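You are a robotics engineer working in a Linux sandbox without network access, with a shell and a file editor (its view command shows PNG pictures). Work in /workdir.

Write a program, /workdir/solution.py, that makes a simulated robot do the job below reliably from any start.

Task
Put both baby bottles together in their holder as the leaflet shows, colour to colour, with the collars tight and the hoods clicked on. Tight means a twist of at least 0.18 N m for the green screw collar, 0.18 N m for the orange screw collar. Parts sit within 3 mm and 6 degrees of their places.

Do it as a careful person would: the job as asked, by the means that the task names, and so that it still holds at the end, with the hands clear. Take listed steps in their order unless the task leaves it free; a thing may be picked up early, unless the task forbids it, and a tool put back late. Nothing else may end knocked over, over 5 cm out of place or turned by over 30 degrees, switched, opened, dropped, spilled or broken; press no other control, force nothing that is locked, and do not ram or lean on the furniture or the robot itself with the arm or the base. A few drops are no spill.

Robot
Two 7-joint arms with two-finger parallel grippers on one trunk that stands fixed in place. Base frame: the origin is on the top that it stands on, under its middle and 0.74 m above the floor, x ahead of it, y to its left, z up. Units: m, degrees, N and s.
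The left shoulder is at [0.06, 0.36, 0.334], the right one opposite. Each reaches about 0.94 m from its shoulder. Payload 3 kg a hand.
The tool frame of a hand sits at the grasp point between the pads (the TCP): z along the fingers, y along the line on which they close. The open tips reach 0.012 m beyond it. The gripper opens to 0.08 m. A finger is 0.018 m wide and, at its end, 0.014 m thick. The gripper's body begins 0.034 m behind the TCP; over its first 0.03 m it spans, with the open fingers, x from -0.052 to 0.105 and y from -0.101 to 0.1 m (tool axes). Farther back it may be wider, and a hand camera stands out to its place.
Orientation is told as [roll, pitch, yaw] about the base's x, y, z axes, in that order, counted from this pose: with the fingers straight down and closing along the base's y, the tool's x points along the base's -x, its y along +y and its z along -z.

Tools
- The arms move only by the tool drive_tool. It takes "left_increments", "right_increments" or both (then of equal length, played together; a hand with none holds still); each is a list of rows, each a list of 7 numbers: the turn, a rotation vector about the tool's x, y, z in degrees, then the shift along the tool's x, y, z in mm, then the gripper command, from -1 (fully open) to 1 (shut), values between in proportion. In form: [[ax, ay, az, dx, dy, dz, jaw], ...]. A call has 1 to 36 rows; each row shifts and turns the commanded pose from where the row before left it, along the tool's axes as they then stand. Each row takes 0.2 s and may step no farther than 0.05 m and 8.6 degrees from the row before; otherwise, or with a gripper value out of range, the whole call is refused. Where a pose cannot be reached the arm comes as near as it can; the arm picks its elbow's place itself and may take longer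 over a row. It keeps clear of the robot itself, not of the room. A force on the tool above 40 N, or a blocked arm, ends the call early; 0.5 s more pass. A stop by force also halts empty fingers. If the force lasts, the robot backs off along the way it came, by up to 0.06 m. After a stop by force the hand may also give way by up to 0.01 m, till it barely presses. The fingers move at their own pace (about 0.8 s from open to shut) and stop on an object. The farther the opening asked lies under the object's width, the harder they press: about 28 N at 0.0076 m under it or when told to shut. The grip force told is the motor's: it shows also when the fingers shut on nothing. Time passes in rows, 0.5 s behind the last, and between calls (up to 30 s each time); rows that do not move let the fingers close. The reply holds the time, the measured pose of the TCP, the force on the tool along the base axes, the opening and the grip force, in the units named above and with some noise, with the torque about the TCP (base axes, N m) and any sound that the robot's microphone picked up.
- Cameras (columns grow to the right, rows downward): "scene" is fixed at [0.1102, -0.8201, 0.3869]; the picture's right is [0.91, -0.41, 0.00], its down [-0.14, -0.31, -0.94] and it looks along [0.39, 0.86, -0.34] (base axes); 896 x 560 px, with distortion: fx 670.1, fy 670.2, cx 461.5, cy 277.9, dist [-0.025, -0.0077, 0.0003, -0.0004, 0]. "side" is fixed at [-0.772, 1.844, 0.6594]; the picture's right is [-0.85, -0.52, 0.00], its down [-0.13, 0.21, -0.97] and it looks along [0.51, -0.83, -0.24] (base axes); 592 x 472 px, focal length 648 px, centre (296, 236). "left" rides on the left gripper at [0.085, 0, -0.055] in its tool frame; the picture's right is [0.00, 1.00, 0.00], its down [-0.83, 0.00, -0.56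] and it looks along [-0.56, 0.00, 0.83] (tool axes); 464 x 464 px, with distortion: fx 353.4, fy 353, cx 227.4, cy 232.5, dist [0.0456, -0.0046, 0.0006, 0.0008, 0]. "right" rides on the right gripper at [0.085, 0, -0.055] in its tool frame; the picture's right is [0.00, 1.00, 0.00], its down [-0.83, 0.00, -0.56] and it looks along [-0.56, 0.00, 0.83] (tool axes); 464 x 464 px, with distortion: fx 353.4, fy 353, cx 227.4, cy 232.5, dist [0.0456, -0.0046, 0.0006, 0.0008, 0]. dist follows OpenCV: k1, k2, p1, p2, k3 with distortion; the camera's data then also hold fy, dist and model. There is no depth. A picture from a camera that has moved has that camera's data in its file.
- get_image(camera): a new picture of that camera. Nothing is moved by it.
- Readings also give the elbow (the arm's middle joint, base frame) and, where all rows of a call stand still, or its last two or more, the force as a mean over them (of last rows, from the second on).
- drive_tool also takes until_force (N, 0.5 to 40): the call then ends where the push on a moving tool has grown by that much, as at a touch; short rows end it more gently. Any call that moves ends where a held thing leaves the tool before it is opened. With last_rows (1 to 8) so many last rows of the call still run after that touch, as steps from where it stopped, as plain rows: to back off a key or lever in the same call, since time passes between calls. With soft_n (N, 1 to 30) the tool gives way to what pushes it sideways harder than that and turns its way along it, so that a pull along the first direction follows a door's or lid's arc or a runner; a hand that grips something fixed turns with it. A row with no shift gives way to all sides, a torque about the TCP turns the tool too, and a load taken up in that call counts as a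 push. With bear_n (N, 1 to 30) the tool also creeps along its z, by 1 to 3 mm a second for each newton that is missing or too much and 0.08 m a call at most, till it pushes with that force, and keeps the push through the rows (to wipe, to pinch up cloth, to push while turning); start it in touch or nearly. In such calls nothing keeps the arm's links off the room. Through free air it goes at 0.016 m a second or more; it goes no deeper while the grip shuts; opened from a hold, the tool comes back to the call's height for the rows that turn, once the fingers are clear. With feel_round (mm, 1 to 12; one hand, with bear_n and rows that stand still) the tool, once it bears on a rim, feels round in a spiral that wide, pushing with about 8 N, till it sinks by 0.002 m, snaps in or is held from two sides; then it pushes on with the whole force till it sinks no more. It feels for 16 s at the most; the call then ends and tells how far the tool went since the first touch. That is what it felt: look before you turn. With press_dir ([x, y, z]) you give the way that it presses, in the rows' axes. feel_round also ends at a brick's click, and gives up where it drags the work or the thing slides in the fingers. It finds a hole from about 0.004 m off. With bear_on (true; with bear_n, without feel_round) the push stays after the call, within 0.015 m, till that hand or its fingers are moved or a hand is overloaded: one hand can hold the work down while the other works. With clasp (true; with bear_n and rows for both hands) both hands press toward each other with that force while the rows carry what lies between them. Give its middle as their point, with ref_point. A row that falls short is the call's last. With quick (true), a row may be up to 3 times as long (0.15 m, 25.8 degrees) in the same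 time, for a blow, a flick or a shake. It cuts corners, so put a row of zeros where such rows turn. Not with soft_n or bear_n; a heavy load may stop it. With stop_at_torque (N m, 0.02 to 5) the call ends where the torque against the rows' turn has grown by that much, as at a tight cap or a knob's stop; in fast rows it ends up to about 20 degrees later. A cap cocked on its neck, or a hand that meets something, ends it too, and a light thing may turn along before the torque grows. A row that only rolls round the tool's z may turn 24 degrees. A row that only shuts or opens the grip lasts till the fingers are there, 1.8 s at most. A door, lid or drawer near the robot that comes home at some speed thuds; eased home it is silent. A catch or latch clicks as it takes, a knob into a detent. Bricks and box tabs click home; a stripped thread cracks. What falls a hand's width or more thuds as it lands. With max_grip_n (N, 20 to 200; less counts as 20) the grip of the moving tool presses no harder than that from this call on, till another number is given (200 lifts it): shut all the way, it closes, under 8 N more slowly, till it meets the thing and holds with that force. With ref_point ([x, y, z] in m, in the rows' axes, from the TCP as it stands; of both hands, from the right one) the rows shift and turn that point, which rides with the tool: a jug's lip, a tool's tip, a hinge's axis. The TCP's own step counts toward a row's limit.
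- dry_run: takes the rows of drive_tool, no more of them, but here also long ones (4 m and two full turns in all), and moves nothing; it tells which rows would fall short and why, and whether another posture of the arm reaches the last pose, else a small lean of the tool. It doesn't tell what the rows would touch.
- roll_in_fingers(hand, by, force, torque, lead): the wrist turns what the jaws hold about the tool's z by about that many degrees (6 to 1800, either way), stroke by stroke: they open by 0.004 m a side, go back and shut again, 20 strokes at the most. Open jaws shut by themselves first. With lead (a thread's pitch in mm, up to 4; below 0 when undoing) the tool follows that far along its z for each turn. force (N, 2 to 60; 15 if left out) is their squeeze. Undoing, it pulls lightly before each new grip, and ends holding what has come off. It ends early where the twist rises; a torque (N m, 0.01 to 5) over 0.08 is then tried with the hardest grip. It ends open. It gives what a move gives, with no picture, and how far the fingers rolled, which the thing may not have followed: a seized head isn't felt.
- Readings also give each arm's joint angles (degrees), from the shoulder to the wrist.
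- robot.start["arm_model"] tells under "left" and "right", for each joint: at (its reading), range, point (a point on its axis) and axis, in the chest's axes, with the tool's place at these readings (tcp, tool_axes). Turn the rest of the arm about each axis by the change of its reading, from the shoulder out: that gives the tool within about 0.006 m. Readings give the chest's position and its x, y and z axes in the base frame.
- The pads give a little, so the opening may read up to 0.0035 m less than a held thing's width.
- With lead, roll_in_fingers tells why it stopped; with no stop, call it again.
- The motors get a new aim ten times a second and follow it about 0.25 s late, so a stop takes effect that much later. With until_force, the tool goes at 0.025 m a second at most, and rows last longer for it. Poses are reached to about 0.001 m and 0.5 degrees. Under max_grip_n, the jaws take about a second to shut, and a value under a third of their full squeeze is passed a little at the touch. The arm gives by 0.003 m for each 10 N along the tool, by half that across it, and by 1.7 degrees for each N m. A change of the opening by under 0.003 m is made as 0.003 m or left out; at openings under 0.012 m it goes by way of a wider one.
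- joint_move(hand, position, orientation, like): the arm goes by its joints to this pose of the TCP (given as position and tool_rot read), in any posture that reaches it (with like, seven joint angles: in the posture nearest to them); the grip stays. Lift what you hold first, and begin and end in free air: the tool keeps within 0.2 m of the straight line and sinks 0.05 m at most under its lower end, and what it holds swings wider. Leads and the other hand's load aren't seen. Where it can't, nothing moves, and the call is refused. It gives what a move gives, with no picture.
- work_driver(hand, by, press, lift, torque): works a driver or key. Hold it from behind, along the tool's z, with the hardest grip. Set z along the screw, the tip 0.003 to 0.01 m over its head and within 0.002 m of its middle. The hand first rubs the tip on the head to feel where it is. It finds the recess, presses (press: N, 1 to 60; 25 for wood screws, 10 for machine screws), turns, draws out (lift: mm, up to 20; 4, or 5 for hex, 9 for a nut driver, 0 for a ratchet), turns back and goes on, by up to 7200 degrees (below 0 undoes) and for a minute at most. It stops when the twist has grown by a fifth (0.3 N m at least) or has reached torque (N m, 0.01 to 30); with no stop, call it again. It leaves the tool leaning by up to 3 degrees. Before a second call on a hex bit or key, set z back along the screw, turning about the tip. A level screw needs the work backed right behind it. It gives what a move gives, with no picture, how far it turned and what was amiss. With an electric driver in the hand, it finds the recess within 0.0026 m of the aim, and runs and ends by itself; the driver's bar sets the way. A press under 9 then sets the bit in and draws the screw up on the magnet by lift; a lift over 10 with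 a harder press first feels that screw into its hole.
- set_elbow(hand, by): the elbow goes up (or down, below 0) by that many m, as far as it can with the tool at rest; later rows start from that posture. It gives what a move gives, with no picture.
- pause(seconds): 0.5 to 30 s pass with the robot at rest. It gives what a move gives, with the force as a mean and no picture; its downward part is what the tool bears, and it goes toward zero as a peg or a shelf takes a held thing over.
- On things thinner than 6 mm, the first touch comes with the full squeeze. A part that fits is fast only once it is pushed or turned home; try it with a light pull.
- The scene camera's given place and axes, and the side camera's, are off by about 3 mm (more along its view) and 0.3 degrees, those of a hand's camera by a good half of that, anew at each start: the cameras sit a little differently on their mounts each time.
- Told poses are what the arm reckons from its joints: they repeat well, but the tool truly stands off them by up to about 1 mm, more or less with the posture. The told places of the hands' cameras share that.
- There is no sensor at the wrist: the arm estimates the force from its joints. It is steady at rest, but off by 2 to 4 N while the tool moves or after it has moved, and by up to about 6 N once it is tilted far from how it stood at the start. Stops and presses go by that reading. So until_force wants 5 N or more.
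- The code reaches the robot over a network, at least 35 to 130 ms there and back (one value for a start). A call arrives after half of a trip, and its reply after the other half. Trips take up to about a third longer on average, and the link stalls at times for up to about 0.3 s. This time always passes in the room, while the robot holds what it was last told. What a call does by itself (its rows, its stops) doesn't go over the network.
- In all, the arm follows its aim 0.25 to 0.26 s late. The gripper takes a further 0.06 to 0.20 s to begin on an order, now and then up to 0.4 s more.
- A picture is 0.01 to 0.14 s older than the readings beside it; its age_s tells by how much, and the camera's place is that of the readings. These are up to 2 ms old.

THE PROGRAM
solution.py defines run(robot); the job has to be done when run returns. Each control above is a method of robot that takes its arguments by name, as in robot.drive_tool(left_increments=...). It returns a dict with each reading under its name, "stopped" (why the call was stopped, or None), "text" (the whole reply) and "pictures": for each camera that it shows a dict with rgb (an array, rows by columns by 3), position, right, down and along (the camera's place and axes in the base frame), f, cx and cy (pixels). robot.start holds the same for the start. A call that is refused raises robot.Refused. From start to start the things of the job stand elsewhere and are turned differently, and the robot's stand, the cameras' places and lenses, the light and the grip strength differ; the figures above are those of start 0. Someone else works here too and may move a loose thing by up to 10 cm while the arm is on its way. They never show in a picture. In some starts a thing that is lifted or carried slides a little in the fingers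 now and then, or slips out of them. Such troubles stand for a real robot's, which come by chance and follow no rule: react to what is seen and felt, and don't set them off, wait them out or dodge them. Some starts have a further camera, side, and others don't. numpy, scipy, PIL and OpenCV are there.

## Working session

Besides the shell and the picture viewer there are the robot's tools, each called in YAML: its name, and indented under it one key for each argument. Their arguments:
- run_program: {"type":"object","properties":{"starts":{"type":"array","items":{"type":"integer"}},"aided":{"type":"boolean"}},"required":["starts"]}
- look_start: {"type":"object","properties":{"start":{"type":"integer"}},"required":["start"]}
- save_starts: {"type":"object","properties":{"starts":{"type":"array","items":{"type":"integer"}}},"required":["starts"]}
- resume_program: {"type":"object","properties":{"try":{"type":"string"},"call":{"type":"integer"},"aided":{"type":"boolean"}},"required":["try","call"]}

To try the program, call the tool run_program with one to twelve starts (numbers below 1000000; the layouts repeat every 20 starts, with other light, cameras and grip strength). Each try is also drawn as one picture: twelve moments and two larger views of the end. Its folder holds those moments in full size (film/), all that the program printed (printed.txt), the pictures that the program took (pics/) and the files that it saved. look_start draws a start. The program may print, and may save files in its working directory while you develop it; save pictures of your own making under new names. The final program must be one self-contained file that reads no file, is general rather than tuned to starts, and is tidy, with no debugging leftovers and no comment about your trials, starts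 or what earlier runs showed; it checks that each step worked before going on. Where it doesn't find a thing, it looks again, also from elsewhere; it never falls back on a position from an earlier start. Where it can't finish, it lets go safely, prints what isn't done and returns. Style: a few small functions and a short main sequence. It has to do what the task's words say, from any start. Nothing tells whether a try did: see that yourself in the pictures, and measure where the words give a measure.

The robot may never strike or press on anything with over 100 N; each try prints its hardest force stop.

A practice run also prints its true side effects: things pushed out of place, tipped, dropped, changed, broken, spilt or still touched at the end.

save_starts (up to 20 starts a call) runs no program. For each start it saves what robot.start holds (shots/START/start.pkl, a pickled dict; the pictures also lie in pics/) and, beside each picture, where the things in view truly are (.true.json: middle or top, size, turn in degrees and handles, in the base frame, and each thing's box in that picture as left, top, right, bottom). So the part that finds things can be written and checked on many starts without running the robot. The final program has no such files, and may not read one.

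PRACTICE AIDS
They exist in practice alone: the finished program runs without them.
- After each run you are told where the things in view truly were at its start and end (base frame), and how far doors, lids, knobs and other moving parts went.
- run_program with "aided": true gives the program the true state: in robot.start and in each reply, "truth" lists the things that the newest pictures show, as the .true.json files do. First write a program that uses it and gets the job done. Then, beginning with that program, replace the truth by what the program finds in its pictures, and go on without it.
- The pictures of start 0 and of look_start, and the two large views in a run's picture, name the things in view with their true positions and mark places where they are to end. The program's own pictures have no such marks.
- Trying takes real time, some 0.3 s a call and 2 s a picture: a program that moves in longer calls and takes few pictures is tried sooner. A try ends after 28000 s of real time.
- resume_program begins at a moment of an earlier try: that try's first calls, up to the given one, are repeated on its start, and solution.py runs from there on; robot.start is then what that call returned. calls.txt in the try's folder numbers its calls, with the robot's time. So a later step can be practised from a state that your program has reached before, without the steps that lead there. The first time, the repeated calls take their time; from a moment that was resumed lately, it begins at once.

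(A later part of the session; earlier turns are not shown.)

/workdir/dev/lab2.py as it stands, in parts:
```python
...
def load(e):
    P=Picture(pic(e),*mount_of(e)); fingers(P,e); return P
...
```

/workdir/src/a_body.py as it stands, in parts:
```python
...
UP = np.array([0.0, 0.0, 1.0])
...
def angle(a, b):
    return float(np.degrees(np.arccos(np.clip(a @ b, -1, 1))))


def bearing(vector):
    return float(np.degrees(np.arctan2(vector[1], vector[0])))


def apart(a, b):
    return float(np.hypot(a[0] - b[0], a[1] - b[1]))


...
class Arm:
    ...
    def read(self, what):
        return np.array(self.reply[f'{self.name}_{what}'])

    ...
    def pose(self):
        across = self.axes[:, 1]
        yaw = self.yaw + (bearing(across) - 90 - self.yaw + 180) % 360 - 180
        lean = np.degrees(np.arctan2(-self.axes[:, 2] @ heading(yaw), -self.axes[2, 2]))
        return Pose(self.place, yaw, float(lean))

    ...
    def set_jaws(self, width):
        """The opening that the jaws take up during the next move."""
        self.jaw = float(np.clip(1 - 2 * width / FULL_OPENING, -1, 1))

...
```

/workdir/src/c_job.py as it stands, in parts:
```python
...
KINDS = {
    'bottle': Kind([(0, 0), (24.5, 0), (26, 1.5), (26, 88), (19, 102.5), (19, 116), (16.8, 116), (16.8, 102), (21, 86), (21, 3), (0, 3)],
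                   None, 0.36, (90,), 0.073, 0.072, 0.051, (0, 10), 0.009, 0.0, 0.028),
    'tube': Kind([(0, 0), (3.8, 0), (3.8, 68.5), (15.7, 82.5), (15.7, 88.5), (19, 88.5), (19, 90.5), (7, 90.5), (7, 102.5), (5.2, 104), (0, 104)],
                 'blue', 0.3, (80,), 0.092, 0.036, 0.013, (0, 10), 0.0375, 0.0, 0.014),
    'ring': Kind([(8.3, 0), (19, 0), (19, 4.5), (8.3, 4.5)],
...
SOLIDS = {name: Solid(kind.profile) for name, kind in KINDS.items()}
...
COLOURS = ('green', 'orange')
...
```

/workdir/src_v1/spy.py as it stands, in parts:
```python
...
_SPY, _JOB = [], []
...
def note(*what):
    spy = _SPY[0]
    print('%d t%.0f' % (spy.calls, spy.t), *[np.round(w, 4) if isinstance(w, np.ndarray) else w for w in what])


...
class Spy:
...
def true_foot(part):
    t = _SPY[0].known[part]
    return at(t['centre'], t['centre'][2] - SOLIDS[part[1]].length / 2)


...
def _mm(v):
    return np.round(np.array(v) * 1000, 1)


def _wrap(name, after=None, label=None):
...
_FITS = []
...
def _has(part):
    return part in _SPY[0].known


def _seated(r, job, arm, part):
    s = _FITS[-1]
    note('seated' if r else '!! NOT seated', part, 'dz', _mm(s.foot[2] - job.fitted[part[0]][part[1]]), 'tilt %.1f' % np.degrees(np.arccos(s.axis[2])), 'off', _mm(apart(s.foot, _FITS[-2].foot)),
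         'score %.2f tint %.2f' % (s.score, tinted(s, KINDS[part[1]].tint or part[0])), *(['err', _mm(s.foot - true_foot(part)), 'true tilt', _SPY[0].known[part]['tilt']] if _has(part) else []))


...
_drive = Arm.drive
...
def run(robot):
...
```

```bash
cd /workdir && sed -n 1,420p src/c_job.py
```

```text
# ---------------------------------------------------------------- the parts and what is known of them

# profile: radius and height (mm); tint: none for the bottle's own colour; sure: the least match that counts;
# lies: the tilts at which it rests when it has fallen over; tips: the height on it that the fingertips go down to;
# opening, width: the jaws before and on it; leans: those that suit the hand; seat: its foot's height on the stack;
# fall: how far above that it is let go; slack: how much earlier it may touch.
Kind = namedtuple('Kind', 'profile tint sure lies tips opening width leans seat fall slack')
KINDS = {
    'bottle': Kind([(0, 0), (24.5, 0), (26, 1.5), (26, 88), (19, 102.5), (19, 116), (16.8, 116), (16.8, 102), (21, 86), (21, 3), (0, 3)],
                   None, 0.36, (90,), 0.073, 0.072, 0.051, (0, 10), 0.009, 0.0, 0.028),
    'tube': Kind([(0, 0), (3.8, 0), (3.8, 68.5), (15.7, 82.5), (15.7, 88.5), (19, 88.5), (19, 90.5), (7, 90.5), (7, 102.5), (5.2, 104), (0, 104)],
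                 'blue', 0.3, (80,), 0.092, 0.036, 0.013, (0, 10), 0.0375, 0.0, 0.014),
    'ring': Kind([(8.3, 0), (19, 0), (19, 4.5), (8.3, 4.5)],
                 'white', 0.48, (), -0.003, 0.056, 0.0373, (0, 10), 0.1283, 0.004, 0.004),
    'teat': Kind([(0, 0), (19, 0), (19, 2), (13.5, 2), (13.8, 9), (12.8, 16), (9.2, 22), (5.5, 28), (5.5, 34), (3.4, 37), (0, 38)],
                 'amber', 0.4, (113,), 0.0055, 0.05, 0.021, (0, 30, 45), 0.133, 0.0095, 0.012),
    'collar': Kind([(21, 0), (26, 0), (26, 15), (23.5, 15), (22, 25), (14.2, 25), (14.2, 23), (21, 22)],
                   None, 0.46, (90, 112, 179), 0.006, 0.07, 0.051, (0, 30, 45), 0.1195, 0.0, 0.015),
    'hood': Kind([(0, 0), (27, 0), (27, 23.5), (24, 37), (15.7, 48.6), (0, 48.6)],
                 None, 0.46, (90, 102, 179), 0.009, 0.072, 0.0535, (0, 30, 45), 0.1285, 0.0, 0.006),
}
SOLIDS = {name: Solid(kind.profile) for name, kind in KINDS.items()}
CUP = [(0, 8.6), (0, 7), (30.8, 7), (30.8, 8.6), (31.5, 40), (28.6, 40), (27.5, 8.6)]
COLOURS = ('green', 'orange')
CUP_SPACING, TRAY_FLOOR, RING_POST, PLATE = 0.11, 0.004, 0.013, 0.009
TIGHT_SEAT, CLICKED_SEAT, TIGHT_TWIST = 0.112, 0.1275, 0.18
SET_DOWN_LEANS = (-35, 55)

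# What a hand holds: from the grasp point to its foot in the tool's axes, the lean at which it is upright,
# and whether it can go on the stack in this grip.
Load = namedtuple('Load', 'part hang lean ready')


def posts_of(profile, foot, axis=UP):
    """Upright posts that together hold a part, each as x, y, radius and top."""
    outline = np.vstack([np.linspace(a, b, int(abs(b[1] - a[1]) / 20) + 1, endpoint=False)
                         for a, b in zip(profile, np.roll(profile, -1, 0))]) / 1000
    return [(*(foot + axis * height)[:2], radius, foot[2] + axis[2] * height + np.hypot(*axis[:2]) * radius)
            for radius, height in outline if radius]


class Job:
    """What is known of the room. A part is a colour and the name of a kind; a stack is a cup with what is in it."""

    def __init__(self, robot):
        self.arms = [Arm(robot, 'left'), Arm(robot, 'right')]
        self.hands, self.cups, self.trays = {}, {}, {}
        self.loose, self.strayed = {}, set()
        self.fitted = {colour: {} for colour in COLOURS}
        self.fixtures = [(0, 0, 0.06, 1.0)]
        self.setbacks = 0

    def other(self, arm):
        return self.arms[arm is self.arms[0]]

    def profiles(self, colour):
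        return [np.array(CUP)] + [np.add(KINDS[name].profile, (0, z * 1000)) for name, z in self.fitted[colour].items()]

    def top(self, colour):
        return np.vstack(self.profiles(colour))[:, 1].max() / 1000

    def things(self, *but):
        """Loose parts and stacks as posts, but for the parts and the colours' stacks named."""
        posts = [posts_of(KINDS[part[1]].profile, *seen[:2]) for part, seen in self.loose.items() if part not in but]
        posts += [posts_of(profile, cup) for colour, cup in self.cups.items() if colour not in but
                  for profile in self.profiles(colour)]
        return sum(posts, [])

    def plate(self):
        return [(x, y, 0.046, PLATE) for x, y, _ in np.linspace(*self.cups.values(), 5)]

    def obstacles(self, *but):
        return np.array(self.things(*but) + self.plate() + self.fixtures)

    def ground(self, xy):
        if any(apart(xy, post) < post[2] for post in self.plate()):
            return PLATE
        return TRAY_FLOOR * any((np.abs(axes @ (xy - middle)[:2]) < [0.14, 0.15]).all() for middle, axes in self.trays.values())

    def way(self, arm, goal):
        """The way to the goal over all that stands near it, with room for what the hand holds."""
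        here = arm.pose
        if apart(here.place, goal.place) < 0.008 and abs(here.yaw - goal.yaw) + abs(here.lean - goal.lean) < 5:
            return [goal]
        line = np.linspace(here.place, goal.place, 12)
        tops = [top for x, y, _, top in self.things() if np.hypot(line[:, 0] - x, line[:, 1] - y).min() < 0.13]
        hang = max(FINGERTIP, -body_height(min(here.lean, goal.lean)), np.linalg.norm(arm.load.hang) if arm.load else 0)
        height = max(tops + [0.045]) + hang + 0.025
        return [raised(pose, max(height, pose.place[2])) for pose in (here, goal)] + [goal]


def all_round(arm, place):
    return arm.natural_yaw(place) + np.arange(-100, 101, 10)


def best_pose(job, arm, choices, jaws, but, way):
    """Of poses with their costs, a cheap one that comes easy to the arm, is clear and is in reach along its way."""
    posts, options, dice = job.obstacles(*but), [], np.random.default_rng(job.setbacks)
    for cost, pose in choices:
        stretch = apart(pose.place - axes_of(pose.yaw, pose.lean)[:, 2] * 0.19, arm.shoulder)
        if stretch > 0.2 and pose.place[2] + body_height(pose.lean) > TRAY_FLOOR + 0.002:
            gap = clearance(pose, jaws, posts)
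            cost += abs(pose.yaw - arm.natural_yaw(pose.place)) / 100 + 40 * max(0, 0.32 - stretch) + 300 * max(0, 0.015 - gap)
            if gap > 0.0005:
                options.append((cost + dice.random() * job.setbacks / 4, pose))
    for _, pose in sorted(options, key=lambda option: option[0])[:40]:
        if arm.reaches(*way(pose)):
            return pose
    raise Setback('no clear way for the hand')


# ---------------------------------------------------------------- finding things

def overviews(job, arm, *targets):
    """Pictures from well above each target and then from around the first, each with the spot it is aimed at."""
    if not arm.load:
        arm.set_jaws(FULL_OPENING)
    for target in [*targets, *(targets[0] + heading(turn) * 0.15 for turn in (180, 90, -90, 0))]:
        target = np.array([np.clip(target[0], 0.16, 0.44), target[1], 0.0])
        for yaw in (0, -45 * arm.side, 45 * arm.side):
            way = job.way(arm, view_pose(target, 0.42, yaw, 30))
            if arm.reaches(*way):
                arm.move(*way)
                yield arm.look(), target
                break


def convincing(seen, part, share=1.0):
    kind = KINDS[part[1]]
    return seen.score > kind.sure * share and tinted(seen, kind.tint or part[0]) > 0.5


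def resting_axes(name, tilts):
    """Upright, and all round at each of these tilts."""
    size = max(SOLIDS[name].length, 0.045)
    counts = [int(np.sin(np.radians(tilt)) * size * 450) + 1 for tilt in tilts]
    return [UP] + [tilted(tilt, 360 * k / count) for tilt, count in zip(tilts, counts) for k in range(count)]


def best_sighting(job, picture, part, candidates, share=1.0):
    """The best candidate that is convincing and in a free place; a part that has strayed may lie in any way."""
    if part in job.strayed:
        freed = [fit(picture, SOLIDS[part[1]], seen.foot, (0.002, 0.002, 0.004), 5, seen.axis, 0.004) for seen in candidates]
        candidates = [free if free.score > seen.score + 0.04 else seen for seen, free in zip(candidates, freed)]
    taken = [seen.foot for other, seen in job.loose.items() if other != part] + list(job.cups.values())
    return max((seen for seen in candidates if convincing(seen, part, share)
                and (seen.foot[2] > 0.03 or all(apart(seen.foot, foot) > 0.02 for foot in taken))),
               key=lambda seen: seen.score, default=None)


def spot_part(job, picture, part, middle, reach):
    """The part, if it is seen resting on the level of that point and within reach of it."""
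    colour, name = part
    if part not in job.strayed:
        return best_sighting(job, picture, part, search(picture, SOLIDS[name], middle, reach))
    for x, y, radius, top in job.things(part):
        picture.erase(np.vstack([at((x, y), 0) + around(radius + 0.001, RING_OF_TURNS, z) for z in (0.005, top)]))
    axes, tint = resting_axes(name, (15, *KINDS[name].lies)), KINDS[name].tint or colour
    return best_sighting(job, picture, part, search(picture, SOLIDS[name], middle, reach, axes, tint))


def spot_on_stack(job, picture, part):
    """The part, if it is seen lying askew on its stack."""
    colour, name = part
    return best_sighting(job, picture, part, [
        seen for lift in (0, 0.007, 0.014) for seen in
        search(picture, SOLIDS[name], at(job.cups[colour], KINDS[name].seat + lift), 0, resting_axes(name, (12, 25)))[:2]])


def find_part(job, arm, part, near):
    """Looks for a part from above, first near that place and then all over the table."""
    job.strayed.add(part)
    job.loose.pop(part, None)
    places = [near, job.trays[arm.name][0], np.mean(list(job.cups.values()), axis=0), job.trays[job.other(arm).name][0]]
    for picture, middle in overviews(job, arm, *places):
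        seen = spot_part(job, picture, part, at(middle, TRAY_FLOOR), 0.24)
        if seen:
            job.loose[part] = seen
            return
    raise Trouble(f'the {" ".join(part)} is not to be seen anywhere')


def spot_stacks(job, picture, colour, near, reach):
    """Where that colour's stack may stand within reach of that place, best first."""
    for seen in search(picture, Solid(*job.profiles(colour)), near, reach):
        if seen.score > 0.3 and tinted(seen, colour) > 0.12 and (colour == 'green' or tinted(seen, 'green') < 0.12):
            yield seen


def find_stacks(job, arm, near):
    """Looks for both stacks from above; gives the picture that showed them."""
    for picture, middle in overviews(job, arm, near):
        first, second = (list(spot_stacks(job, picture, colour, middle, 0.2)) for colour in COLOURS)
        pairs = [(a, b) for a in first for b in second if abs(apart(a.foot, b.foot) - CUP_SPACING) < 0.008]
        if pairs:
            best = max(pairs, key=lambda pair: pair[0].score + pair[1].score)
            job.cups = {colour: seen.foot for colour, seen in zip(COLOURS, best)}
            return picture
    raise Trouble('the holder is not to be seen')


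def see_stack(job, arm, picture, colour):
    """Notes where the stack's top is; if the stack has gone from its place, finds it and asks for a new try."""
    for seen in search(picture, Solid(*job.profiles(colour)), job.cups[colour], 0)[:1]:
        if seen.score > 0.28 and apart(seen.foot, job.cups[colour]) < 0.012:
            job.cups[colour] = fit(picture, Solid(*job.profiles(colour), shown=1), seen.foot, (0.001, 0.001, 0), pull=0.004).foot
            return job.cups[colour]
    find_stacks(job, arm, job.cups[colour])
    raise Setback('the bottle was not where it had been')


def set_up_camera(job, arm):
    """Finds the holder, and from it the camera's white and how it sits on the hand; gives the view from above."""
    above = find_stacks(job, arm, np.array([0.36, 0.0, 0.0]))
    cups, pictures = list(job.cups.values()), [above]
    plate = np.vstack([cup + around(0.04, RING_OF_TURNS, PLATE) for cup in cups])
    colours = sample(above.rgb, above.pixels(plate)[None])[0] * arm.white
    white = np.median(colours[colours.min(axis=1) >= np.median(colours.min(axis=1))], axis=0)
    for turn in (-90, 0, 90):
        pose = Pose(at(np.mean(cups, axis=0), 0.2), arm.natural_yaw(cups[0] / 2 + cups[1] / 2) + turn, 0)
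        arm.move(pose)
        arm.move(pose)
        pictures.append(arm.look())
    mount, cups, agreeing = calibrate(pictures, Solid(CUP), cups)
    if agreeing < 5:
        raise Setback('the views of the holder do not agree')
    above.rgb *= np.float32(arm.white * white.mean() / white)
    arm.mount, arm.white, job.cups = mount, white / white.mean(), dict(zip(COLOURS, cups))
    return above


def note_leaflet(job, picture):
    """The leaflet leans away from where the table's colour gives way to paper."""
    xs = np.arange(max(cup[0] for cup in job.cups.values()) + 0.02, 0.68, 0.002)
    rows = np.stack(np.meshgrid(xs, np.arange(-0.1, 0.1, 0.005), [0.0], indexing='ij'), -1)[:, :, 0]
    depth = np.percentile(hue_and_depth(sample(picture.rgb, picture.pixels(rows)))[1].reshape(len(xs), -1), 75, axis=1)
    foot = xs[8 + np.argmax(np.convolve(depth, [-1] * 8 + [1] * 8, 'valid'))]
    job.fixtures += [(foot + 0.015 + 0.72 * z, y, 0.02, z + 0.02) for y in np.arange(-0.24, 0.25, 0.02) for z in np.arange(0, 0.26, 0.02)]


def note_tray(job, arm, socket, post):
    """A tray's rim, from the socket of its tube and the post of its ring."""
    across = (socket - post)[:2] / apart(socket, post)
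    axes = np.array([np.array([across[1], -across[0]]) * np.sign(across[1]), across])
    middle, ticks = at(socket[:2] - axes[0] * 0.06, 0), np.linspace(-1, 1, 37)
    rim = np.vstack([np.c_[ticks * 0 + side, ticks] for side in (1, -1)] + [np.c_[ticks, ticks * 0 + side] for side in (1, -1)])
    job.fixtures += [(*xy, 0.005, 0.016) for xy in middle[:2] + rim * [0.137, 0.147] @ axes]
    job.fixtures += [(*socket[:2], 0.009, 0.044), (*post[:2], 0.007, 0.0175)]
    job.trays[arm.name] = middle, axes


def find_set(job, arm):
    """Finds the six parts of the bottle on that arm's side."""
    found = {}
    for picture, middle in overviews(job, arm, np.array([0.37, arm.side * 0.35, 0.0])):
        finds = [(seen, name) for name in KINDS if name not in found
                 for seen in search(picture, SOLIDS[name], at(middle, RING_POST if name == 'ring' else TRAY_FLOOR), 0.22)
                 if seen.foot[1] * arm.side > 0.1 and any(convincing(seen, (colour, name)) for colour in COLOURS)]
        for seen, name in sorted(finds, key=lambda find: KINDS[find[1]].sure - find[0].score):
            taken = [(other.foot, 0.03) for other in found.values()] + [(cup, 0.05) for cup in job.cups.values()]
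            if name not in found and all(apart(seen.foot, foot) > gap for foot, gap in taken):
                found[name] = seen
        if len(found) == len(KINDS):
            colour = max(COLOURS, key=lambda colour: tinted(found['bottle'], colour))
            job.hands[colour] = arm
            job.loose.update({(colour, name): seen for name, seen in found.items()})
            return note_tray(job, arm, found['tube'].foot, found['ring'].foot)
    raise Trouble(f'not to be seen on the {arm.name}: {", ".join(name for name in KINDS if name not in found)}')


def survey(job):
    for arm in job.arms:
        arm.park()
    for arm in job.arms:
        above = persist(job, arm, set_up_camera)
        find_set(job, arm)
        arm.park()
    note_leaflet(job, above)
    if len(job.hands) < len(COLOURS):
        raise Trouble('there is not one set of each colour')


# ---------------------------------------------------------------- taking a part

def grasp_pose(job, part, yaw, lean, lift):
    """The fingertips as far down the loose part as they may go, with the palm clear of it and the tips off the ground."""
    (foot, axis), back = job.loose[part][:2], tilted(lean, yaw)
    (radii, heights), slant = SOLIDS[part[1]].profiles[0].T, angle(axis, back)
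    height = KINDS[part[1]].tips + finger_reach(slant)
    towards_palm = (heights - height) * (axis @ back) + radii * np.sin(np.radians(slant))
    place = foot + axis * height + back * max(0, towards_palm.max() - PALM)
    return Pose(at(place, max(place[2], job.ground(place) + finger_reach(lean) + 0.001) + lift), yaw, lean)


def upright_lean(axis, pose):
    """The lean at which a part with that axis stands upright once it is taken in that pose."""
    return pose.lean - np.degrees(np.arctan2(axis @ heading(pose.yaw), axis[2]))


def grasp_choices(job, arm, part):
    """Poses with their costs; a fallen part is taken across its axis, so that the hand can turn it up as far as can be."""
    (foot, axis), natural = job.loose[part][:2], arm.natural_yaw(job.loose[part].foot)
    yaws = all_round(arm, foot)
    if 8 < angle(axis, UP) < 172:
        yaws = [yaw for yaw in bearing(axis) + np.arange(-360, 361, 180) if abs(yaw - natural) < 180]
    if part not in job.strayed:
        return [(lean / 50, grasp_pose(job, part, yaw, lean, 0)) for yaw in yaws for lean in KINDS[part[1]].leans]
    choices = []
    for yaw, lean, lift in product(yaws, (-25, -15, 0, 10, 30, 45), (0, 0.004, 0.008)):
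        pose = grasp_pose(job, part, yaw, lean, lift)
        upright = upright_lean(axis, pose)
        if angle(axis, UP) > 8:
            choices.append((abs(upright - np.clip(upright, *SET_DOWN_LEANS)) / 10 + abs(upright - 20) / 50 + lift * 600, pose))
        elif lean >= 0 and not lift:
            choices.append((lean / 50 + 2 * (lean not in KINDS[part[1]].leans), pose))
    return choices


def follow(job, arm, part, wide):
    """Looks at the part again and notes its place; asks for a new try if that is not as the grasp was planned."""
    picture, was, solid = arm.look(), job.loose[part], SOLIDS[part[1]]
    middle, askew = was.foot - solid.rest(was.axis), was.foot[2] > 0.1
    if wide and not askew:
        seen = spot_part(job, picture, part, at(middle, job.ground(middle)) if part in job.strayed else middle, 0.06)
    else:
        seen = best_sighting(job, picture, part, search(picture, solid, middle, 0, [was.axis]), 0.75)
    if seen:
        job.loose[part] = seen
    elif wide:
        find_part(job, arm, part, was.foot)
    if not seen or apart(seen.foot, was.foot) > (0.005 if wide or part in job.strayed else 0.002) or angle(seen.axis, was.axis) > 6:
        raise Setback('the part was not where it had been')
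    return picture


def fetch(job, arm, part):
    """Comes down on the part by steps, looking at each, and grips it."""
    (colour, name), kind, planned = part, KINDS[part[1]], job.loose[part]
    top = max(post[3] for post in posts_of(kind.profile, *planned[:2]))
    hover = lambda pose: raised(pose, max(top + 0.045, pose.place[2] + 0.04, 0.09))
    pose = best_pose(job, arm, grasp_choices(job, arm, part), (kind.width, kind.opening), [part, colour * (top > 0.125)],
                     lambda pose: job.way(arm, hover(pose)) + [pose])
    lift = pose.place[2] - grasp_pose(job, part, pose.yaw, pose.lean, 0).place[2]
    arm.set_jaws(kind.opening)
    arm.move(*job.way(arm, hover(pose)))
    for wide in (True, False):
        follow(job, arm, part, wide)
        goal = grasp_pose(job, part, pose.yaw, pose.lean, lift)
        if not arm.move(raised(goal, max(goal.place[2], (top + 0.022) * wide)), step=0.01, until_force=10):
            raise Setback('the fingers met something')
    tool = follow(job, arm, part, False).tool
    width = arm.grip(kind.width - 0.0025 if name == 'hood' else 0, max_grip_n=20 if name == 'teat' else 200)
    if abs(width - kind.width) > (0.008 if name == 'teat' else 0.004) or arm.read('grip_force') < 5:
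        arm.grip(kind.opening)
        raise Setback('the grip missed')
    foot, axis = job.loose.pop(part)[:2]
    lean = upright_lean(axis, pose)
    arm.load = Load(part, (foot - tool) @ arm.axes * [1, 0, 1], lean, angle(axis, UP) < 8 or name == 'tube' and -46 < lean < 72)
    arm.move(shifted(arm.pose, UP * 0.05), step=0.015)


def set_down(job, arm):
    """Stands the held part on a free spot of its tray, as nearly upright as the hand can turn it."""
    part, hang, upright, _ = arm.load
    kind, lean, posts = KINDS[part[1]], np.clip(upright, *SET_DOWN_LEANS), job.obstacles()
    height = TRAY_FLOOR + SOLIDS[part[1]].rest(tilted(lean - upright, 0))[2] - (axes_of(0, lean) @ hang)[2]
    spots = at(job.trays[arm.name][0], height) + square(0.1, 0.025)
    rooms = [(np.hypot(*(posts[:, :2] - spot[:2]).T) - posts[:, 2]).min() for spot in spots]
    choices = [(-40 * rooms[k], Pose(spots[k], yaw, lean)) for k in np.argsort(rooms)[-12:] if rooms[k] > 0.03
               for yaw in all_round(arm, spots[k])[::2]]
    way = lambda pose: job.way(arm, shifted(pose, UP * 0.03))
    pose = best_pose(job, arm, choices, (kind.width, kind.opening), [], lambda pose: way(pose) + [pose])
    arm.move(*way(pose), step=0.025)
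    arm.move(shifted(pose, -UP * 0.003), step=0.005, until_force=7)
    arm.load, job.loose[part] = None, Sighting(at(arm.place + arm.axes @ hang, TRAY_FLOOR))
    arm.grip(kind.opening, max_grip_n=200)
    arm.move(shifted(arm.pose, UP * 0.06), step=0.012)


# ---------------------------------------------------------------- putting a part on

def see_load(arm, picture):
    """From the grasp point to the held part's foot, which may have slid down; the part is then masked."""
    name = arm.load.part[1]
    foot, play, slides = picture.tool + arm.axes @ arm.load.hang, 0.0008, np.arange(0, 0.02, 0.004)
    if name == 'bottle':
        foot, play = foot - UP * 0.024 * (arm.read('width') < 0.046), 0.0003
    fits = [fit(picture, SOLIDS[name], foot - UP * slide, (play, play, 0.0025), tilt=2 * (name != 'bottle'), pull=0.006)
            for slide in (slides[:1] if name in ('bottle', 'teat') else slides)]
    seen = max(fits, key=lambda seen: seen.score - 0.04 * (seen is not fits[0]))
    if seen.score > KINDS[name].sure * 0.9:
        foot = seen.foot
    picture.cover(foot + np.vstack([around(radius + 0.002, RING_OF_TURNS, height) for radius, height in SOLIDS[name].profiles[0]]))
    return foot - picture.tool


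def peek_shift(kind, lean, hang, gap):
    """How far ahead the hand must be for its camera to see past the held part to a target so far below."""
    behind, _, height = axes_of(180, lean) @ CAMERA_AT + UP * hang
    radius, spread = max(radius for radius, height in kind.profile if height < 3) / 1000, 1 + gap / height
    return max(behind + 0.038 - (behind - radius) * spread, behind - 0.4 * height * spread)


def carry(job, arm):
    """Takes the held part over its stack; gives the pose for each height of the part's foot."""
    (colour, name), lean = arm.load.part, arm.load.lean
    kind, hang, can_peek = KINDS[name], -(axes_of(0, lean) @ arm.load.hang)[2], lean > -8
    level = max(job.top(colour) + 0.03, max(map(job.top, COLOURS)) + 0.023)
    shift = peek_shift(kind, lean, hang, level - job.top(colour) + 0.01) * can_peek
    way = lambda pose: job.way(arm, shifted(raised(pose, level + hang), heading(pose.yaw) * shift))
    seat = at(job.cups[colour], kind.seat + kind.fall + hang)
    pose = best_pose(job, arm, [(0, Pose(seat, yaw, lean)) for yaw in all_round(arm, seat)], (kind.width, kind.width + 0.012),
                     [colour], lambda pose: way(pose) + [raised(pose, level + hang), pose])
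    arm.move(*way(pose), step=0.025)
    picture = arm.look()
    offset = see_load(arm, picture)
    target = see_stack(job, arm, picture, colour) if can_peek else job.cups[colour]
    aim = lambda z: pose._replace(place=at(target, z) - offset)
```

```bash
cd /workdir && sed -n '421,$p' src/c_job.py
```

```text
    arm.move(aim(level), step=0.02)
    return aim


def lower(job, arm, aim):
    """Lowers the held part to its seat and lets go of it."""
    colour, name = arm.load.part
    kind, top = KINDS[name], job.top(colour)
    arm.settle(aim(top + 0.008))
    if name != 'bottle' and top > kind.seat + 0.03 and arm.move(aim(kind.seat + 0.022), step=0.005, until_force=9):
        arm.settle(aim(kind.seat + 0.022))
    arm.move(aim(kind.seat + kind.fall - 0.0005), step=0.005, until_force=9)
    if arm.place[2] > aim(kind.seat + kind.fall + kind.slack).place[2] and 'snap' not in arm.heard:
        raise Setback('the part does not go down to its seat')
    arm.load = None
    arm.grip(0.032 if name == 'teat' else kind.width + 0.008, max_grip_n=200)
    arm.move(raised(arm.pose, max(kind.seat + SOLIDS[name].length + 0.018, arm.place[2] + 0.005)), step=0.012)


def see_seated(job, arm, part, seat):
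    """Notes the part as fitted if it sits at that height, level and in line; looks from two sides before it says no."""
    colour, name = part
    job.fitted[colour][name] = seat
    profiles, pose, natural = job.profiles(colour), arm.pose, arm.natural_yaw(job.cups[colour])
    solid = Solid(*(profile - (0, seat * 1000) for profile in profiles[-2:]), shown=1)
    yaw = pose.yaw if apart(pose.place, job.cups[colour]) < 0.02 else natural
    arm.set_jaws(FULL_OPENING)
    for turn in (0, np.copysign(60, natural - yaw)):
        height = max(job.top(colour) + 0.045, max(map(job.top, COLOURS)) + 0.02)
        arm.move(*job.way(arm, Pose(at(job.cups[colour], height), yaw + turn, np.clip(pose.lean, 0, 45))))
        picture = arm.look()
        below = fit(picture, Solid(*profiles), job.cups[colour], (0.002, 0.002, 0)).foot
        seen = fit(picture, solid, at(below, seat), (0.0012, 0.0012, 0.003), tilt=2.5, pull=0.004)
        if convincing(seen, part, 0.85) and abs(seen.foot[2] - seat) < (0.005 if name == 'teat' else 0.003) \
                and angle(seen.axis, UP) < 5 and apart(seen.foot, below) < 0.004:
            job.cups[colour] = at(seen.foot, 0)
            return True
    return False


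def put_on(job, arm, part):
    """Brings a part to its seat from wherever it is: loose, in the hand, or lost on the way."""
    if part in job.loose:
        fetch(job, arm, part)
    if arm.load and not arm.load.ready:
        set_down(job, arm)
        raise Setback('the part does not stay upright')
    if arm.load:
        lower(job, arm, carry(job, arm))
    if not see_seated(job, arm, part, KINDS[part[1]].seat):
        del job.fitted[part[0]][part[1]]
        job.strayed.add(part)
        job.loose[part] = spot_on_stack(job, arm.look(), part)
        if not job.loose[part]:
            find_part(job, arm, part, arm.last_held_at)
        raise Setback('the part does not sit right')


# ---------------------------------------------------------------- tightening and clicking

def plan_hold(job, colour):
    """The arm that can hold the bottle from the side, and its way there from above."""
    cup, posts, options = job.cups[colour], job.obstacles(colour), []
    for arm in job.arms:
        for turn in range(65, 181, 5):
            yaw = -arm.side * turn
            pose = Pose(at(cup, 0.09) + tilted(-65, yaw) * 0.007, yaw, -65)
            back = shifted(pose, -heading(yaw) * 0.02)
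            gap = min(clearance(there, [0.075], posts[posts[:, 3] > 0.02]) for there in (pose, back))
            if gap > 0.002:
                way = [Pose(at(cup, 0.26), yaw, 0), raised(back, 0.27), raised(back, 0.19), back, pose]
                options.append((abs(turn - 105) / 20000 - min(gap, 0.02), arm, way))
    for _, arm, way in sorted(options, key=lambda option: option[0]):
        if arm.reaches(*way):
            return arm, way
    raise Setback('no way to hold the bottle')


def twist(turner, holder, start):
    """Turns the collar stroke by stroke until both hands feel that it is tight."""
    twists, free = [], [0.0]
    for _ in range(32):
        before = turner.reply[f'{holder.name}_torque'][2]
        turner.drive([STILL + [1]] + [[0, 0, 15, 0, 0, 0.2, 1]] * 4, max_grip_n=28)
        own, held = turner.read('torque')[2], before - turner.reply[f'{holder.name}_torque'][2]
        down = turner.read('width') < 0.049
        twists.append(down * (own - np.median(free) + held) / 2)
        free += [own] * (not down)
        if any(np.sum(twists[-count:]) > TIGHT_TWIST * count + 0.22 for count in (1, 2, 3, 4)):
            return
        turner.drive([STILL + [turner.jaw]] + [[0, 0, -20, 0, 0, -0.8 / 3, turner.jaw]] * 3)
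        if np.linalg.norm(turner.place - start.place) > 0.0012:
            turner.settle(start)
    raise Setback('the collar does not get tight')


def screw_down(job, turner, holder, colour, yaw):
    turner.set_jaws(0.06)
    turner.move(Pose(at(job.cups[colour], 0.28), yaw, 0), Pose(at(job.cups[colour], 0.215), yaw, 0))
    try:
        start = Pose(at(see_stack(job, turner, turner.look(), colour), 0.141), yaw, 0)
        turner.settle(raised(start, 0.185))
        if not turner.move(start, step=0.005, until_force=12):
            raise Setback('the fingers met something')
        twist(turner, holder, start)
    finally:
        turner.grip(0.06, max_grip_n=200)
        turner.move(raised(turner.pose, 0.22), step=0.02)
        turner.park()


def tighten(job, _, part):
    """One hand holds the bottle while the other screws the collar down."""
    colour = part[0]
    for arm in job.arms:
        arm.park()
    holder, way = plan_hold(job, colour)
    planned, turner = job.cups[colour], job.other(holder)
    holder.set_jaws(0.075)
    holder.move(way[0])
    cup = see_stack(job, holder, holder.look(), colour)
    way = [shifted(pose, cup - planned) for pose in way]
    holder.move(*way[1:3])
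    try:
        if not (holder.move(way[3], step=0.01, until_force=12) and holder.move(way[4], step=0.005, until_force=12)):
            raise Setback('the holding hand met something')
        if abs(holder.grip(0, max_grip_n=200) - KINDS['bottle'].width) > 0.004:
            raise Setback('the grip missed the bottle')
        screw_down(job, turner, holder, colour, way[4].yaw + 180 * holder.side + 30)
    finally:
        holder.grip(0.06)
        holder.grip(0.075)
        holder.move(shifted(holder.pose, way[3].place - way[4].place), step=0.01)
        holder.move(way[1], step=0.03)
        holder.move(way[0], Pose(at(cup, 0.215), holder.natural_yaw(cup), 0))
    down = see_seated(job, holder, part, TIGHT_SEAT)
    holder.park()
    if not down:
        raise Setback('the collar is not down')


def click(job, arm, part):
    """Presses the hood down with shut fingers, harder each time, until it is heard to snap."""
    colour, top = part[0], job.top(part[0]) + FINGERTIP
    place = at(job.cups[colour], top)
    pose = best_pose(job, arm, [(lean / 50, Pose(place, yaw, lean)) for yaw in all_round(arm, place) for lean in (0, 10, 20)],
                     [0], [colour], lambda pose: [raised(pose, top + 0.04), pose])
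    arm.move(*job.way(arm, raised(pose, top + 0.04)))
    pose = pose._replace(place=see_stack(job, arm, arm.look(), colour))
    arm.grip(0)
    for force in (27, 32, 36):
        arm.settle(raised(pose, top + 0.008))
        arm.move(raised(pose, top - 0.015), step=0.002, until_force=force)
        if 'snap' in arm.heard:
            break
    arm.move(raised(pose, top + 0.03))
    arm.grip(FULL_OPENING)
    if not see_seated(job, arm, part, CLICKED_SEAT) or 'snap' not in arm.heard:
        raise Setback('the hood has not clicked on')


# ---------------------------------------------------------------- the job

STEPS = [(put_on, 'bottle'), (put_on, 'tube'), (put_on, 'ring'), (put_on, 'teat'), (put_on, 'collar'), (tighten, 'collar'),
         (put_on, 'hood'), (click, 'hood')]


def back_off(job, arm):
    """Straight up out of whatever the hand is in."""
    hang = np.linalg.norm(arm.load.hang) if arm.load else FINGERTIP
    near = [top for x, y, _, top in job.things() if apart((x, y), arm.place) < 0.04]
    arm.move(raised(arm.pose, max(arm.place[2], max(near, default=0.05) + hang + 0.025)), step=0.015)


def persist(job, arm, step, *arguments):
    """Does a step, trying it again after setbacks."""
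    for job.setbacks in range(TRIES):
        try:
            return step(job, arm, *arguments)
        except Setback:
            with suppress(Setback):
                back_off(job, arm)
            if job.setbacks == TRIES - 1:
                raise


def run(robot):
    job = Job(robot)
    todo = [(step, (colour, name)) for step, name in STEPS for colour in COLOURS]
    try:
        survey(job)
        while todo:
            step, part = todo[0]
            arm = job.hands[part[0]]
            if step is put_on:
                arm.heard = ''
            persist(job, arm, step, part)
            arm.park()
            todo.pop(0)
    except (Trouble, robot.Refused) as trouble:
        for arm in job.arms:
            with suppress(Trouble, robot.Refused):
                if arm.load:
                    set_down(job, arm)
                arm.park()
        print(f'Stopped: {trouble}. Not done:', '; '.join(f'{step.__name__.replace("_", " ")} {" ".join(part)}' for step, part in todo))
```

```bash
cd /workdir && cat src/spy.py; cat dev/mk.sh dev/sum.sh
```

```text
# ================================================================ practice only
import pickle as _pickle, time as _time
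NAMES = {'bottle': 'baby bottle', 'tube': 'vent tube', 'ring': 'vent ring', 'teat': 'bottle teat', 'collar': 'screw collar', 'hood': 'teat hood'}
_SPY, _JOB = [], []
_say = print


def print(*a):
    with open('notes.txt', 'a') as f:
        _say(*a, file=f)


def note(*what):
    spy = _SPY[0]
    print('%d t%.0f' % (spy.calls, spy.t), *[np.round(w, 4) if isinstance(w, np.ndarray) else w for w in what])


def _kind(t):
    n = t['name']
    for k, v in NAMES.items():
        if n.endswith(v):
            return k
    return 'holder' if 'holder' in n else n.split()[0] + 'tray' if 'bottle tray' in n else None


class Spy:
    def __init__(self, robot):
        self._r, self.start, self.Refused = robot, robot.start, robot.Refused
        self.calls, self.t, self.last, self.log, self.label, self.known, self.rel = 0, 0, robot.start, [], None, {}, {}
        self.wall, self.moves = [], 0
        _SPY[:] = [self]
        self.track(robot.start)

    def __getattr__(self, name):
        def call(**kw):
            w0 = _time.time()
            r = getattr(self._r, name)(**kw)
            self.wall.append((name, w0, _time.time() - w0, r.get('t', self.t) - self.t))
            self.calls += 1
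            if 'left_position' in r:
                self.last, self.t = r, r['t']
            if r.get('stopped') and 'until_force' not in kw or 'left the tool' in str(r.get('stopped')):
                print('%d   stop:' % self.calls, r['stopped'][:90])
            if r.get('heard'):
                print('%d   heard:' % self.calls, r['heard'])
            self.track(r)
            if name == 'get_image':
                pic = r['pictures'][kw['camera']]
                arm = _JOB[0].arms[kw['camera'] == 'right'] if _JOB and kw['camera'] != 'scene' else None
                self.log.append(dict(**(dict(mount=arm.mount, white=arm.white, load=tuple(arm.load[:3]) if arm.load else None, cups=dict(_JOB[0].cups), loose=dict(_JOB[0].loose), fitted={c: dict(v) for c, v in _JOB[0].fitted.items()}) if arm else {}), call=self.calls, label=self.label, camera=kw['camera'], pic={k: v for k, v in pic.items() if k != 'rgb'},
                                     truth={k: dict(v) for k, v in self.known.items()}, seen=list(self.seen),
                                     arm={k: v for k, v in self.last.items() if k.startswith(('left', 'right'))}))
            return r
        return call

    def track(self, r):
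        self.seen = []
        for t in r.get('truth', []):
            k = _kind(t)
            if k is None:
                if 'leaflet' in t['name']:
                    self.known['leaflet'] = t
                continue
            if k in NAMES:
                colour = t['name'].split()[0]
                if colour not in COLOURS:
                    olds = [(np.linalg.norm(np.subtract(self.known[c, k]['centre'], t['centre'])), c) for c in COLOURS if (c, k) in self.known]
                    colour = 'green' if t['centre'][1] > 0.03 else 'orange'
                    if len(olds) == 2 or (olds and (colour, k) in self.known):
                        colour = min(olds)[1]
                        for c, hand in zip(COLOURS, ('left', 'right')):
                            if self.rel.get(hand, (None,))[0] == (c, k) and np.linalg.norm(np.subtract(self.last[hand + '_position'], t['centre'])) < 0.08:
                                colour = c
                key = (colour, k)
            else:
                key = k
            old = self.known.get(key)
            self.known[key] = t
            self.seen.append(key)
            held = None
            for hand in ('left', 'right'):
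                p = np.array(self.last[hand + '_position'])
                if k in NAMES and self.last[hand + '_grip_force'] > 3 and self.last[hand + '_width'] > 0.003 and apart(p, t['centre']) < 0.02 and abs(p[2] - t['centre'][2]) < 0.07 and (self.rel.get(hand, (key,))[0] == key):
                    held = hand
                    A = Rotation.from_euler('xyz', self.last[hand + '_tool_rot'], degrees=True).as_matrix() @ axes_of(0, 0)
                    rel = A.T @ (np.array(t['centre']) - p) * 1000
                    was = self.rel.get(hand)
                    if was is None or np.linalg.norm(rel - was[1]) > 1.6 or abs(t['tilt'] - was[2]) > 2:
                        if was is not None:
                            print('%d   SLID' % self.calls, key, np.round(rel - was[1], 1), 'tilt', t['tilt'], 'z', p[2])
                        self.rel[hand] = (key, rel, t['tilt'])
            if not held and old and not (self.label and self.label[0] in ('lower', 'carry') and self.label[1] == key) and (np.linalg.norm(np.subtract(old['centre'], t['centre'])) > 0.004 or abs(old['tilt'] - t['tilt']) > 3):
                self.moves += 1
                near = min(np.linalg.norm(np.subtract(self.last[h + '_position'], old['centre'])) for h in ('left', 'right'))
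                if self.moves < 25 and not (self.label and self.label[0] == 'tighten' and t['tilt'] < 7 and apart(old['centre'], t['centre']) < 0.015): print('%d   moved' % self.calls, key, old['centre'], '->', t['centre'], 'tilt', t['tilt'], 'hand at %.3f' % near)
        for hand in ('left', 'right'):
            if self.last[hand + '_grip_force'] < 3:
                self.rel.pop(hand, None)

    def close(self):
        _pickle.dump(self.log, open('log.pkl', 'wb'))
        _pickle.dump(self.wall, open('wall.pkl', 'wb'))
        if self.known:
            self.get_image(camera='scene')
            for c in COLOURS:
                cup = true_cup(c)
                print('END', c, [(k, round(apart(self.known[c, k]['centre'], cup) * 1000), round(float(true_foot((c, k))[2] - _SEATS[k]) * 1000, 1), self.known[c, k]['tilt']) for k in NAMES if (c, k) in self.known])


_SEATS = {'bottle': 0.009, 'tube': 0.037, 'ring': 0.1275, 'teat': 0.132, 'collar': 0.112, 'hood': 0.1275}


def true_foot(part):
    t = _SPY[0].known[part]
    return at(t['centre'], t['centre'][2] - SOLIDS[part[1]].length / 2)


def true_cup(colour):
    h = _SPY[0].known['holder']
    return at(np.array(h['centre']) + heading(h['yaw']) * (0.055 if colour == 'orange' else -0.055), 0)


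def _mm(v):
    return np.round(np.array(v) * 1000, 1)


def _wrap(name, after=None, label=None):
    inner = globals()[name]

    def outer(*a, **k):
        spy = _SPY[0]
        was = spy.label
        if label:
            spy.label = (name, label(*a))
        try:
            r = inner(*a, **k)
        except Trouble as t:
            if not getattr(t, 'told', 0):
                t.told = 1
                note('!!', type(t).__name__, 'in', name, spy.label, str(t)[:80])
            raise
        finally:
            spy.label = was
        if after:
            try:
                after(r, *a)
            except Exception as x:
                note('(log)', name, repr(x))
        return r
    outer.__name__ = name
    globals()[name] = outer
    STEPS[:] = [(outer if s is inner else s, n) for s, n in STEPS]


_init = Job.__init__
Job.__init__ = lambda self, robot: (_JOB.append(self), _init(self, robot))[1]
_FITS = []
_fit = fit


def fit(*a, **k):
    _FITS[:] = _FITS[-6:] + [_fit(*a, **k)]
    return _FITS[-1]


def _has(part):
    return part in _SPY[0].known


def _seated(r, job, arm, part):
    s = _FITS[-1]
    note('seated' if r else '!! NOT seated', part, 'dz', _mm(s.foot[2] - job.fitted[part[0]][part[1]]), 'tilt %.1f' % np.degrees(np.arccos(s.axis[2])), 'off', _mm(apart(s.foot, _FITS[-2].foot)),
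         'score %.2f tint %.2f' % (s.score, tinted(s, KINDS[part[1]].tint or part[0])), *(['err', _mm(s.foot - true_foot(part)), 'true tilt', _SPY[0].known[part]['tilt']] if _has(part) else []))


def _load(r, arm, picture):
    s, part = max(_FITS[-(1 if arm.load.part[1] in ('bottle', 'teat') else 5):], key=lambda s: s.score), arm.load.part
    note(' load', part, 'slid', _mm(r - arm.axes @ arm.load.hang), 'tilt %.1f score %.2f' % (np.degrees(np.arccos(s.axis[2])), s.score), *(['err', _mm(picture.tool + r - true_foot(part))] if _has(part) else []))


def _stack(r, job, arm, picture, colour):
    top = (colour, list(job.fitted[colour])[-1]) if job.fitted[colour] else None
    note(' stack', colour, 'score %.2f' % _FITS[-1].score, *(['err', _mm((r - (true_foot(top) if top else true_cup(colour)))[:2])] if _SPY[0].known else []))


_wrap('survey', lambda r, job: note('survey', [(_mm(a.mount[:3]), a.white.round(2)) for a in job.arms], 'leaflet', round(job.fixtures[-325][0] - 0.015, 3), *([round(_SPY[0].known['leaflet']['centre'][0] - 0.097, 3), 'worst', max(_mm(apart(f, true_foot(p))) for p, f in job.loose.items() if _has(p))] if _SPY[0].known else [])))
_wrap('set_up_camera', label=lambda *a: None)
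_wrap('find_set', label=lambda *a: None)
_wrap('find_stacks', label=lambda *a: None)
_wrap('find_part', lambda r, job, arm, part, near: note('found again', part, job.loose[part]), lambda job, arm, part, near: part)
_wrap('fetch', lambda r, job, arm, part: note('fetched', part, 'w', arm.read('width'), 'hang', _mm(arm.load.hang), 'yaw', round(arm.load.taken.yaw), 'lean', arm.load.lean), lambda job, arm, part: part)
_wrap('carry', label=lambda job, arm: arm.load.part)
_wrap('see_load', _load)
_wrap('see_stack', _stack)
_wrap('lower', label=lambda job, arm, aim: arm.load.part)
_wrap('see_seated', _seated, lambda job, arm, part: part)
_wrap('put_on', label=lambda job, arm, part: part)
_wrap('plan_hold', lambda r, job, colour: note('hold', r[0].name, r[1][0].yaw))
_wrap('tighten', label=lambda job, arm, part: part)
_wrap('click', label=lambda job, arm, part: part)
_wrap('twist')
_drive = Arm.drive


def _logged(self, rows, **o):
    spy = _SPY[0]
    other = 'left' if self.name == 'right' else 'right'
    before, p0 = self.reply[other + '_torque'][2], self.place
    r = _drive(self, rows, **o)
    if o.get('max_grip_n') == 28:
        k = spy.known.get(spy.label[1])
        note('  stroke w', self.read('width'), 'T %.2f H %.2f' % (self.read('torque')[2], before - self.reply[other + '_torque'][2]), 'F', self.read('ft_force'), 'd', _mm(self.place - p0), *([k['centre'][2], (k['yaw'] - spy.known[spy.label[1][0], 'bottle']['yaw']) % 360, k['tilt']] if k else []))
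    elif not r:
        note('  touch', self.place, self.read('ft_force'))
    return r


Arm.drive = _logged
_run = run


def run(robot):
    spy = Spy(robot)
    try:
        _run(spy)
    except Exception:
        import traceback
        print(traceback.format_exc())
        _say(traceback.format_exc()[-600:])
    finally:
        spy.close()
        _say(''.join(l for l in open('notes.txt') if '!!' in l or 'Stopped' in l)[-400:])
#!/bin/bash
cd /workdir
if [ "$1" = final ]; then cat src/a_body.py src/b_sight.py src/c_job.py > solution.py; else cat src/a_body.py src/b_sight.py src/c_job.py src/spy.py > solution.py; fi
python3 -c "import solution" && wc -l solution.py; python3 -m pyflakes solution.py 2>/dev/null
#!/bin/bash
for d in /workdir/runs/$1_start*; do s=${d##*start}; grep -E "SLID|moved|!!|stop|Stopped|found again|Error" $d/notes.txt | python3 -c "
import sys,re
n=0
for l in sys.stdin:
    m=re.search(r'SLID .* \[(.*?)\]',l)
    if m and sum(float(x)**2 for x in m[1].split())<2.6**2: continue
    n+=1
    if n<=${2:-8}: print('$s:',l.rstrip()[:150].replace(\"'\",''))
"; grep END $d/notes.txt | python3 -c "
import sys
bad=[(l.split()[1],)+p for l in sys.stdin for p in eval(l[l.index('['):]) if p[1]>4 or abs(p[2])>1 or p[3]>1]
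print('$s END',bad or 'ok')"; done
```

```bash
cd /workdir && python3 - <<'E'
s=open('src/spy.py').read()
s=s.replace("""def _seated(r, job, arm, part):
    s = _FITS[-1]
    note('seated' if r else '!! NOT seated', part, 'dz', _mm(s.foot[2] - job.fitted[part[0]][part[1]]),""","""def _seated(r, job, arm, part, seat):
    s = _FITS[-1]
    note('seated' if r else '!! NOT seated', part, 'dz', _mm(s.foot[2] - seat),""")
s=s.replace("max(_mm(apart(f, true_foot(p))) for p, f in job.loose.items() if _has(p))","max(_mm(apart(f.foot, true_foot(p))) for p, f in job.loose.items() if _has(p))")
s=s.replace("note('found again', part, job.loose[part])","note('found again', part, *_told(job, part))")
s=s.replace("'yaw', round(arm.load.taken.yaw), 'lean', arm.load.lean)","'yaw', round(arm.yaw), 'lean', round(arm.pose.lean), 'upright at', round(arm.load.lean), arm.load.ready)")
s=s.replace("_wrap('see_seated', _seated, lambda job, arm, part: part)","""_wrap('see_seated', _seated, lambda job, arm, part, seat: part)
_wrap('set_down', lambda r, job, arm: note('set down', _SPY[0].label and _SPY[0].label[1], arm.place, 'lean', round(arm.pose.lean)))
_wrap('follow', lambda r, job, arm, part, wide: note(' follow', *_told(job, part)) if part in job.strayed else None)
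_wrap('spot_on_stack', lambda r, job, picture, part: note('on stack', part, r and (r.foot, round(angle(r.axis, UP)), round(r.score, 2))))""")
s=s.replace("def _load(r, arm, picture):","""def _told(job, part):
    s = job.loose[part]
    middle = s.foot + s.axis * SOLIDS[part[1]].length / 2
    t = _SPY[0].known.get(part)
    return [middle, 'tilt %.0f to %.0f score %.2f' % (angle(s.axis, UP), bearing(s.axis), s.score), *(['err', _mm(middle - t['centre']), 'true tilt', t['tilt']] if t else [])]


def _load(r, arm, picture):""")
s=s.replace("""    before, p0 = self.reply[other + '_torque'][2], self.place
""","""    before, p0 = self.reply[other + '_torque'][2], self.place
    if self.load and spy.label and spy.label[0] == 'carry' and self.load.part in _DROPS and not o:
        share = _DROPS.pop(self.load.part)
        k = int(share * (len(rows) - 1))
        if k:
            _drive(self, rows[:k])
        note('FORCED DROP', self.load.part, self.place)
        self.set_jaws(float(self.read('width')) + 0.006 if self.load.part[1] != 'teat' else 0.034)
        rows = [row[:6] + [self.jaw] for row in rows[k:k + 5]]
""")
s=s.replace("""def run(robot):
    spy = Spy(robot)
    try:
""","""def run(robot):
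    spy = Spy(robot)
    dice = np.random.default_rng(int(abs(robot.start['right_position'][0] * 1e4 + robot.start['left_position'][1] * 1e7)))
    _DROPS.update({(c, n): dice.random() for c in COLOURS for n in KINDS if dice.random() < _DROP_RATE})
    try:
""")
s=s.replace("_SPY, _JOB = [], []","_SPY, _JOB, _DROPS, _DROP_RATE = [], [], {}, 0.0")
open('src/spy.py','w').write(s)
E
dev/mk.sh
```

```text
1325 solution.py
```

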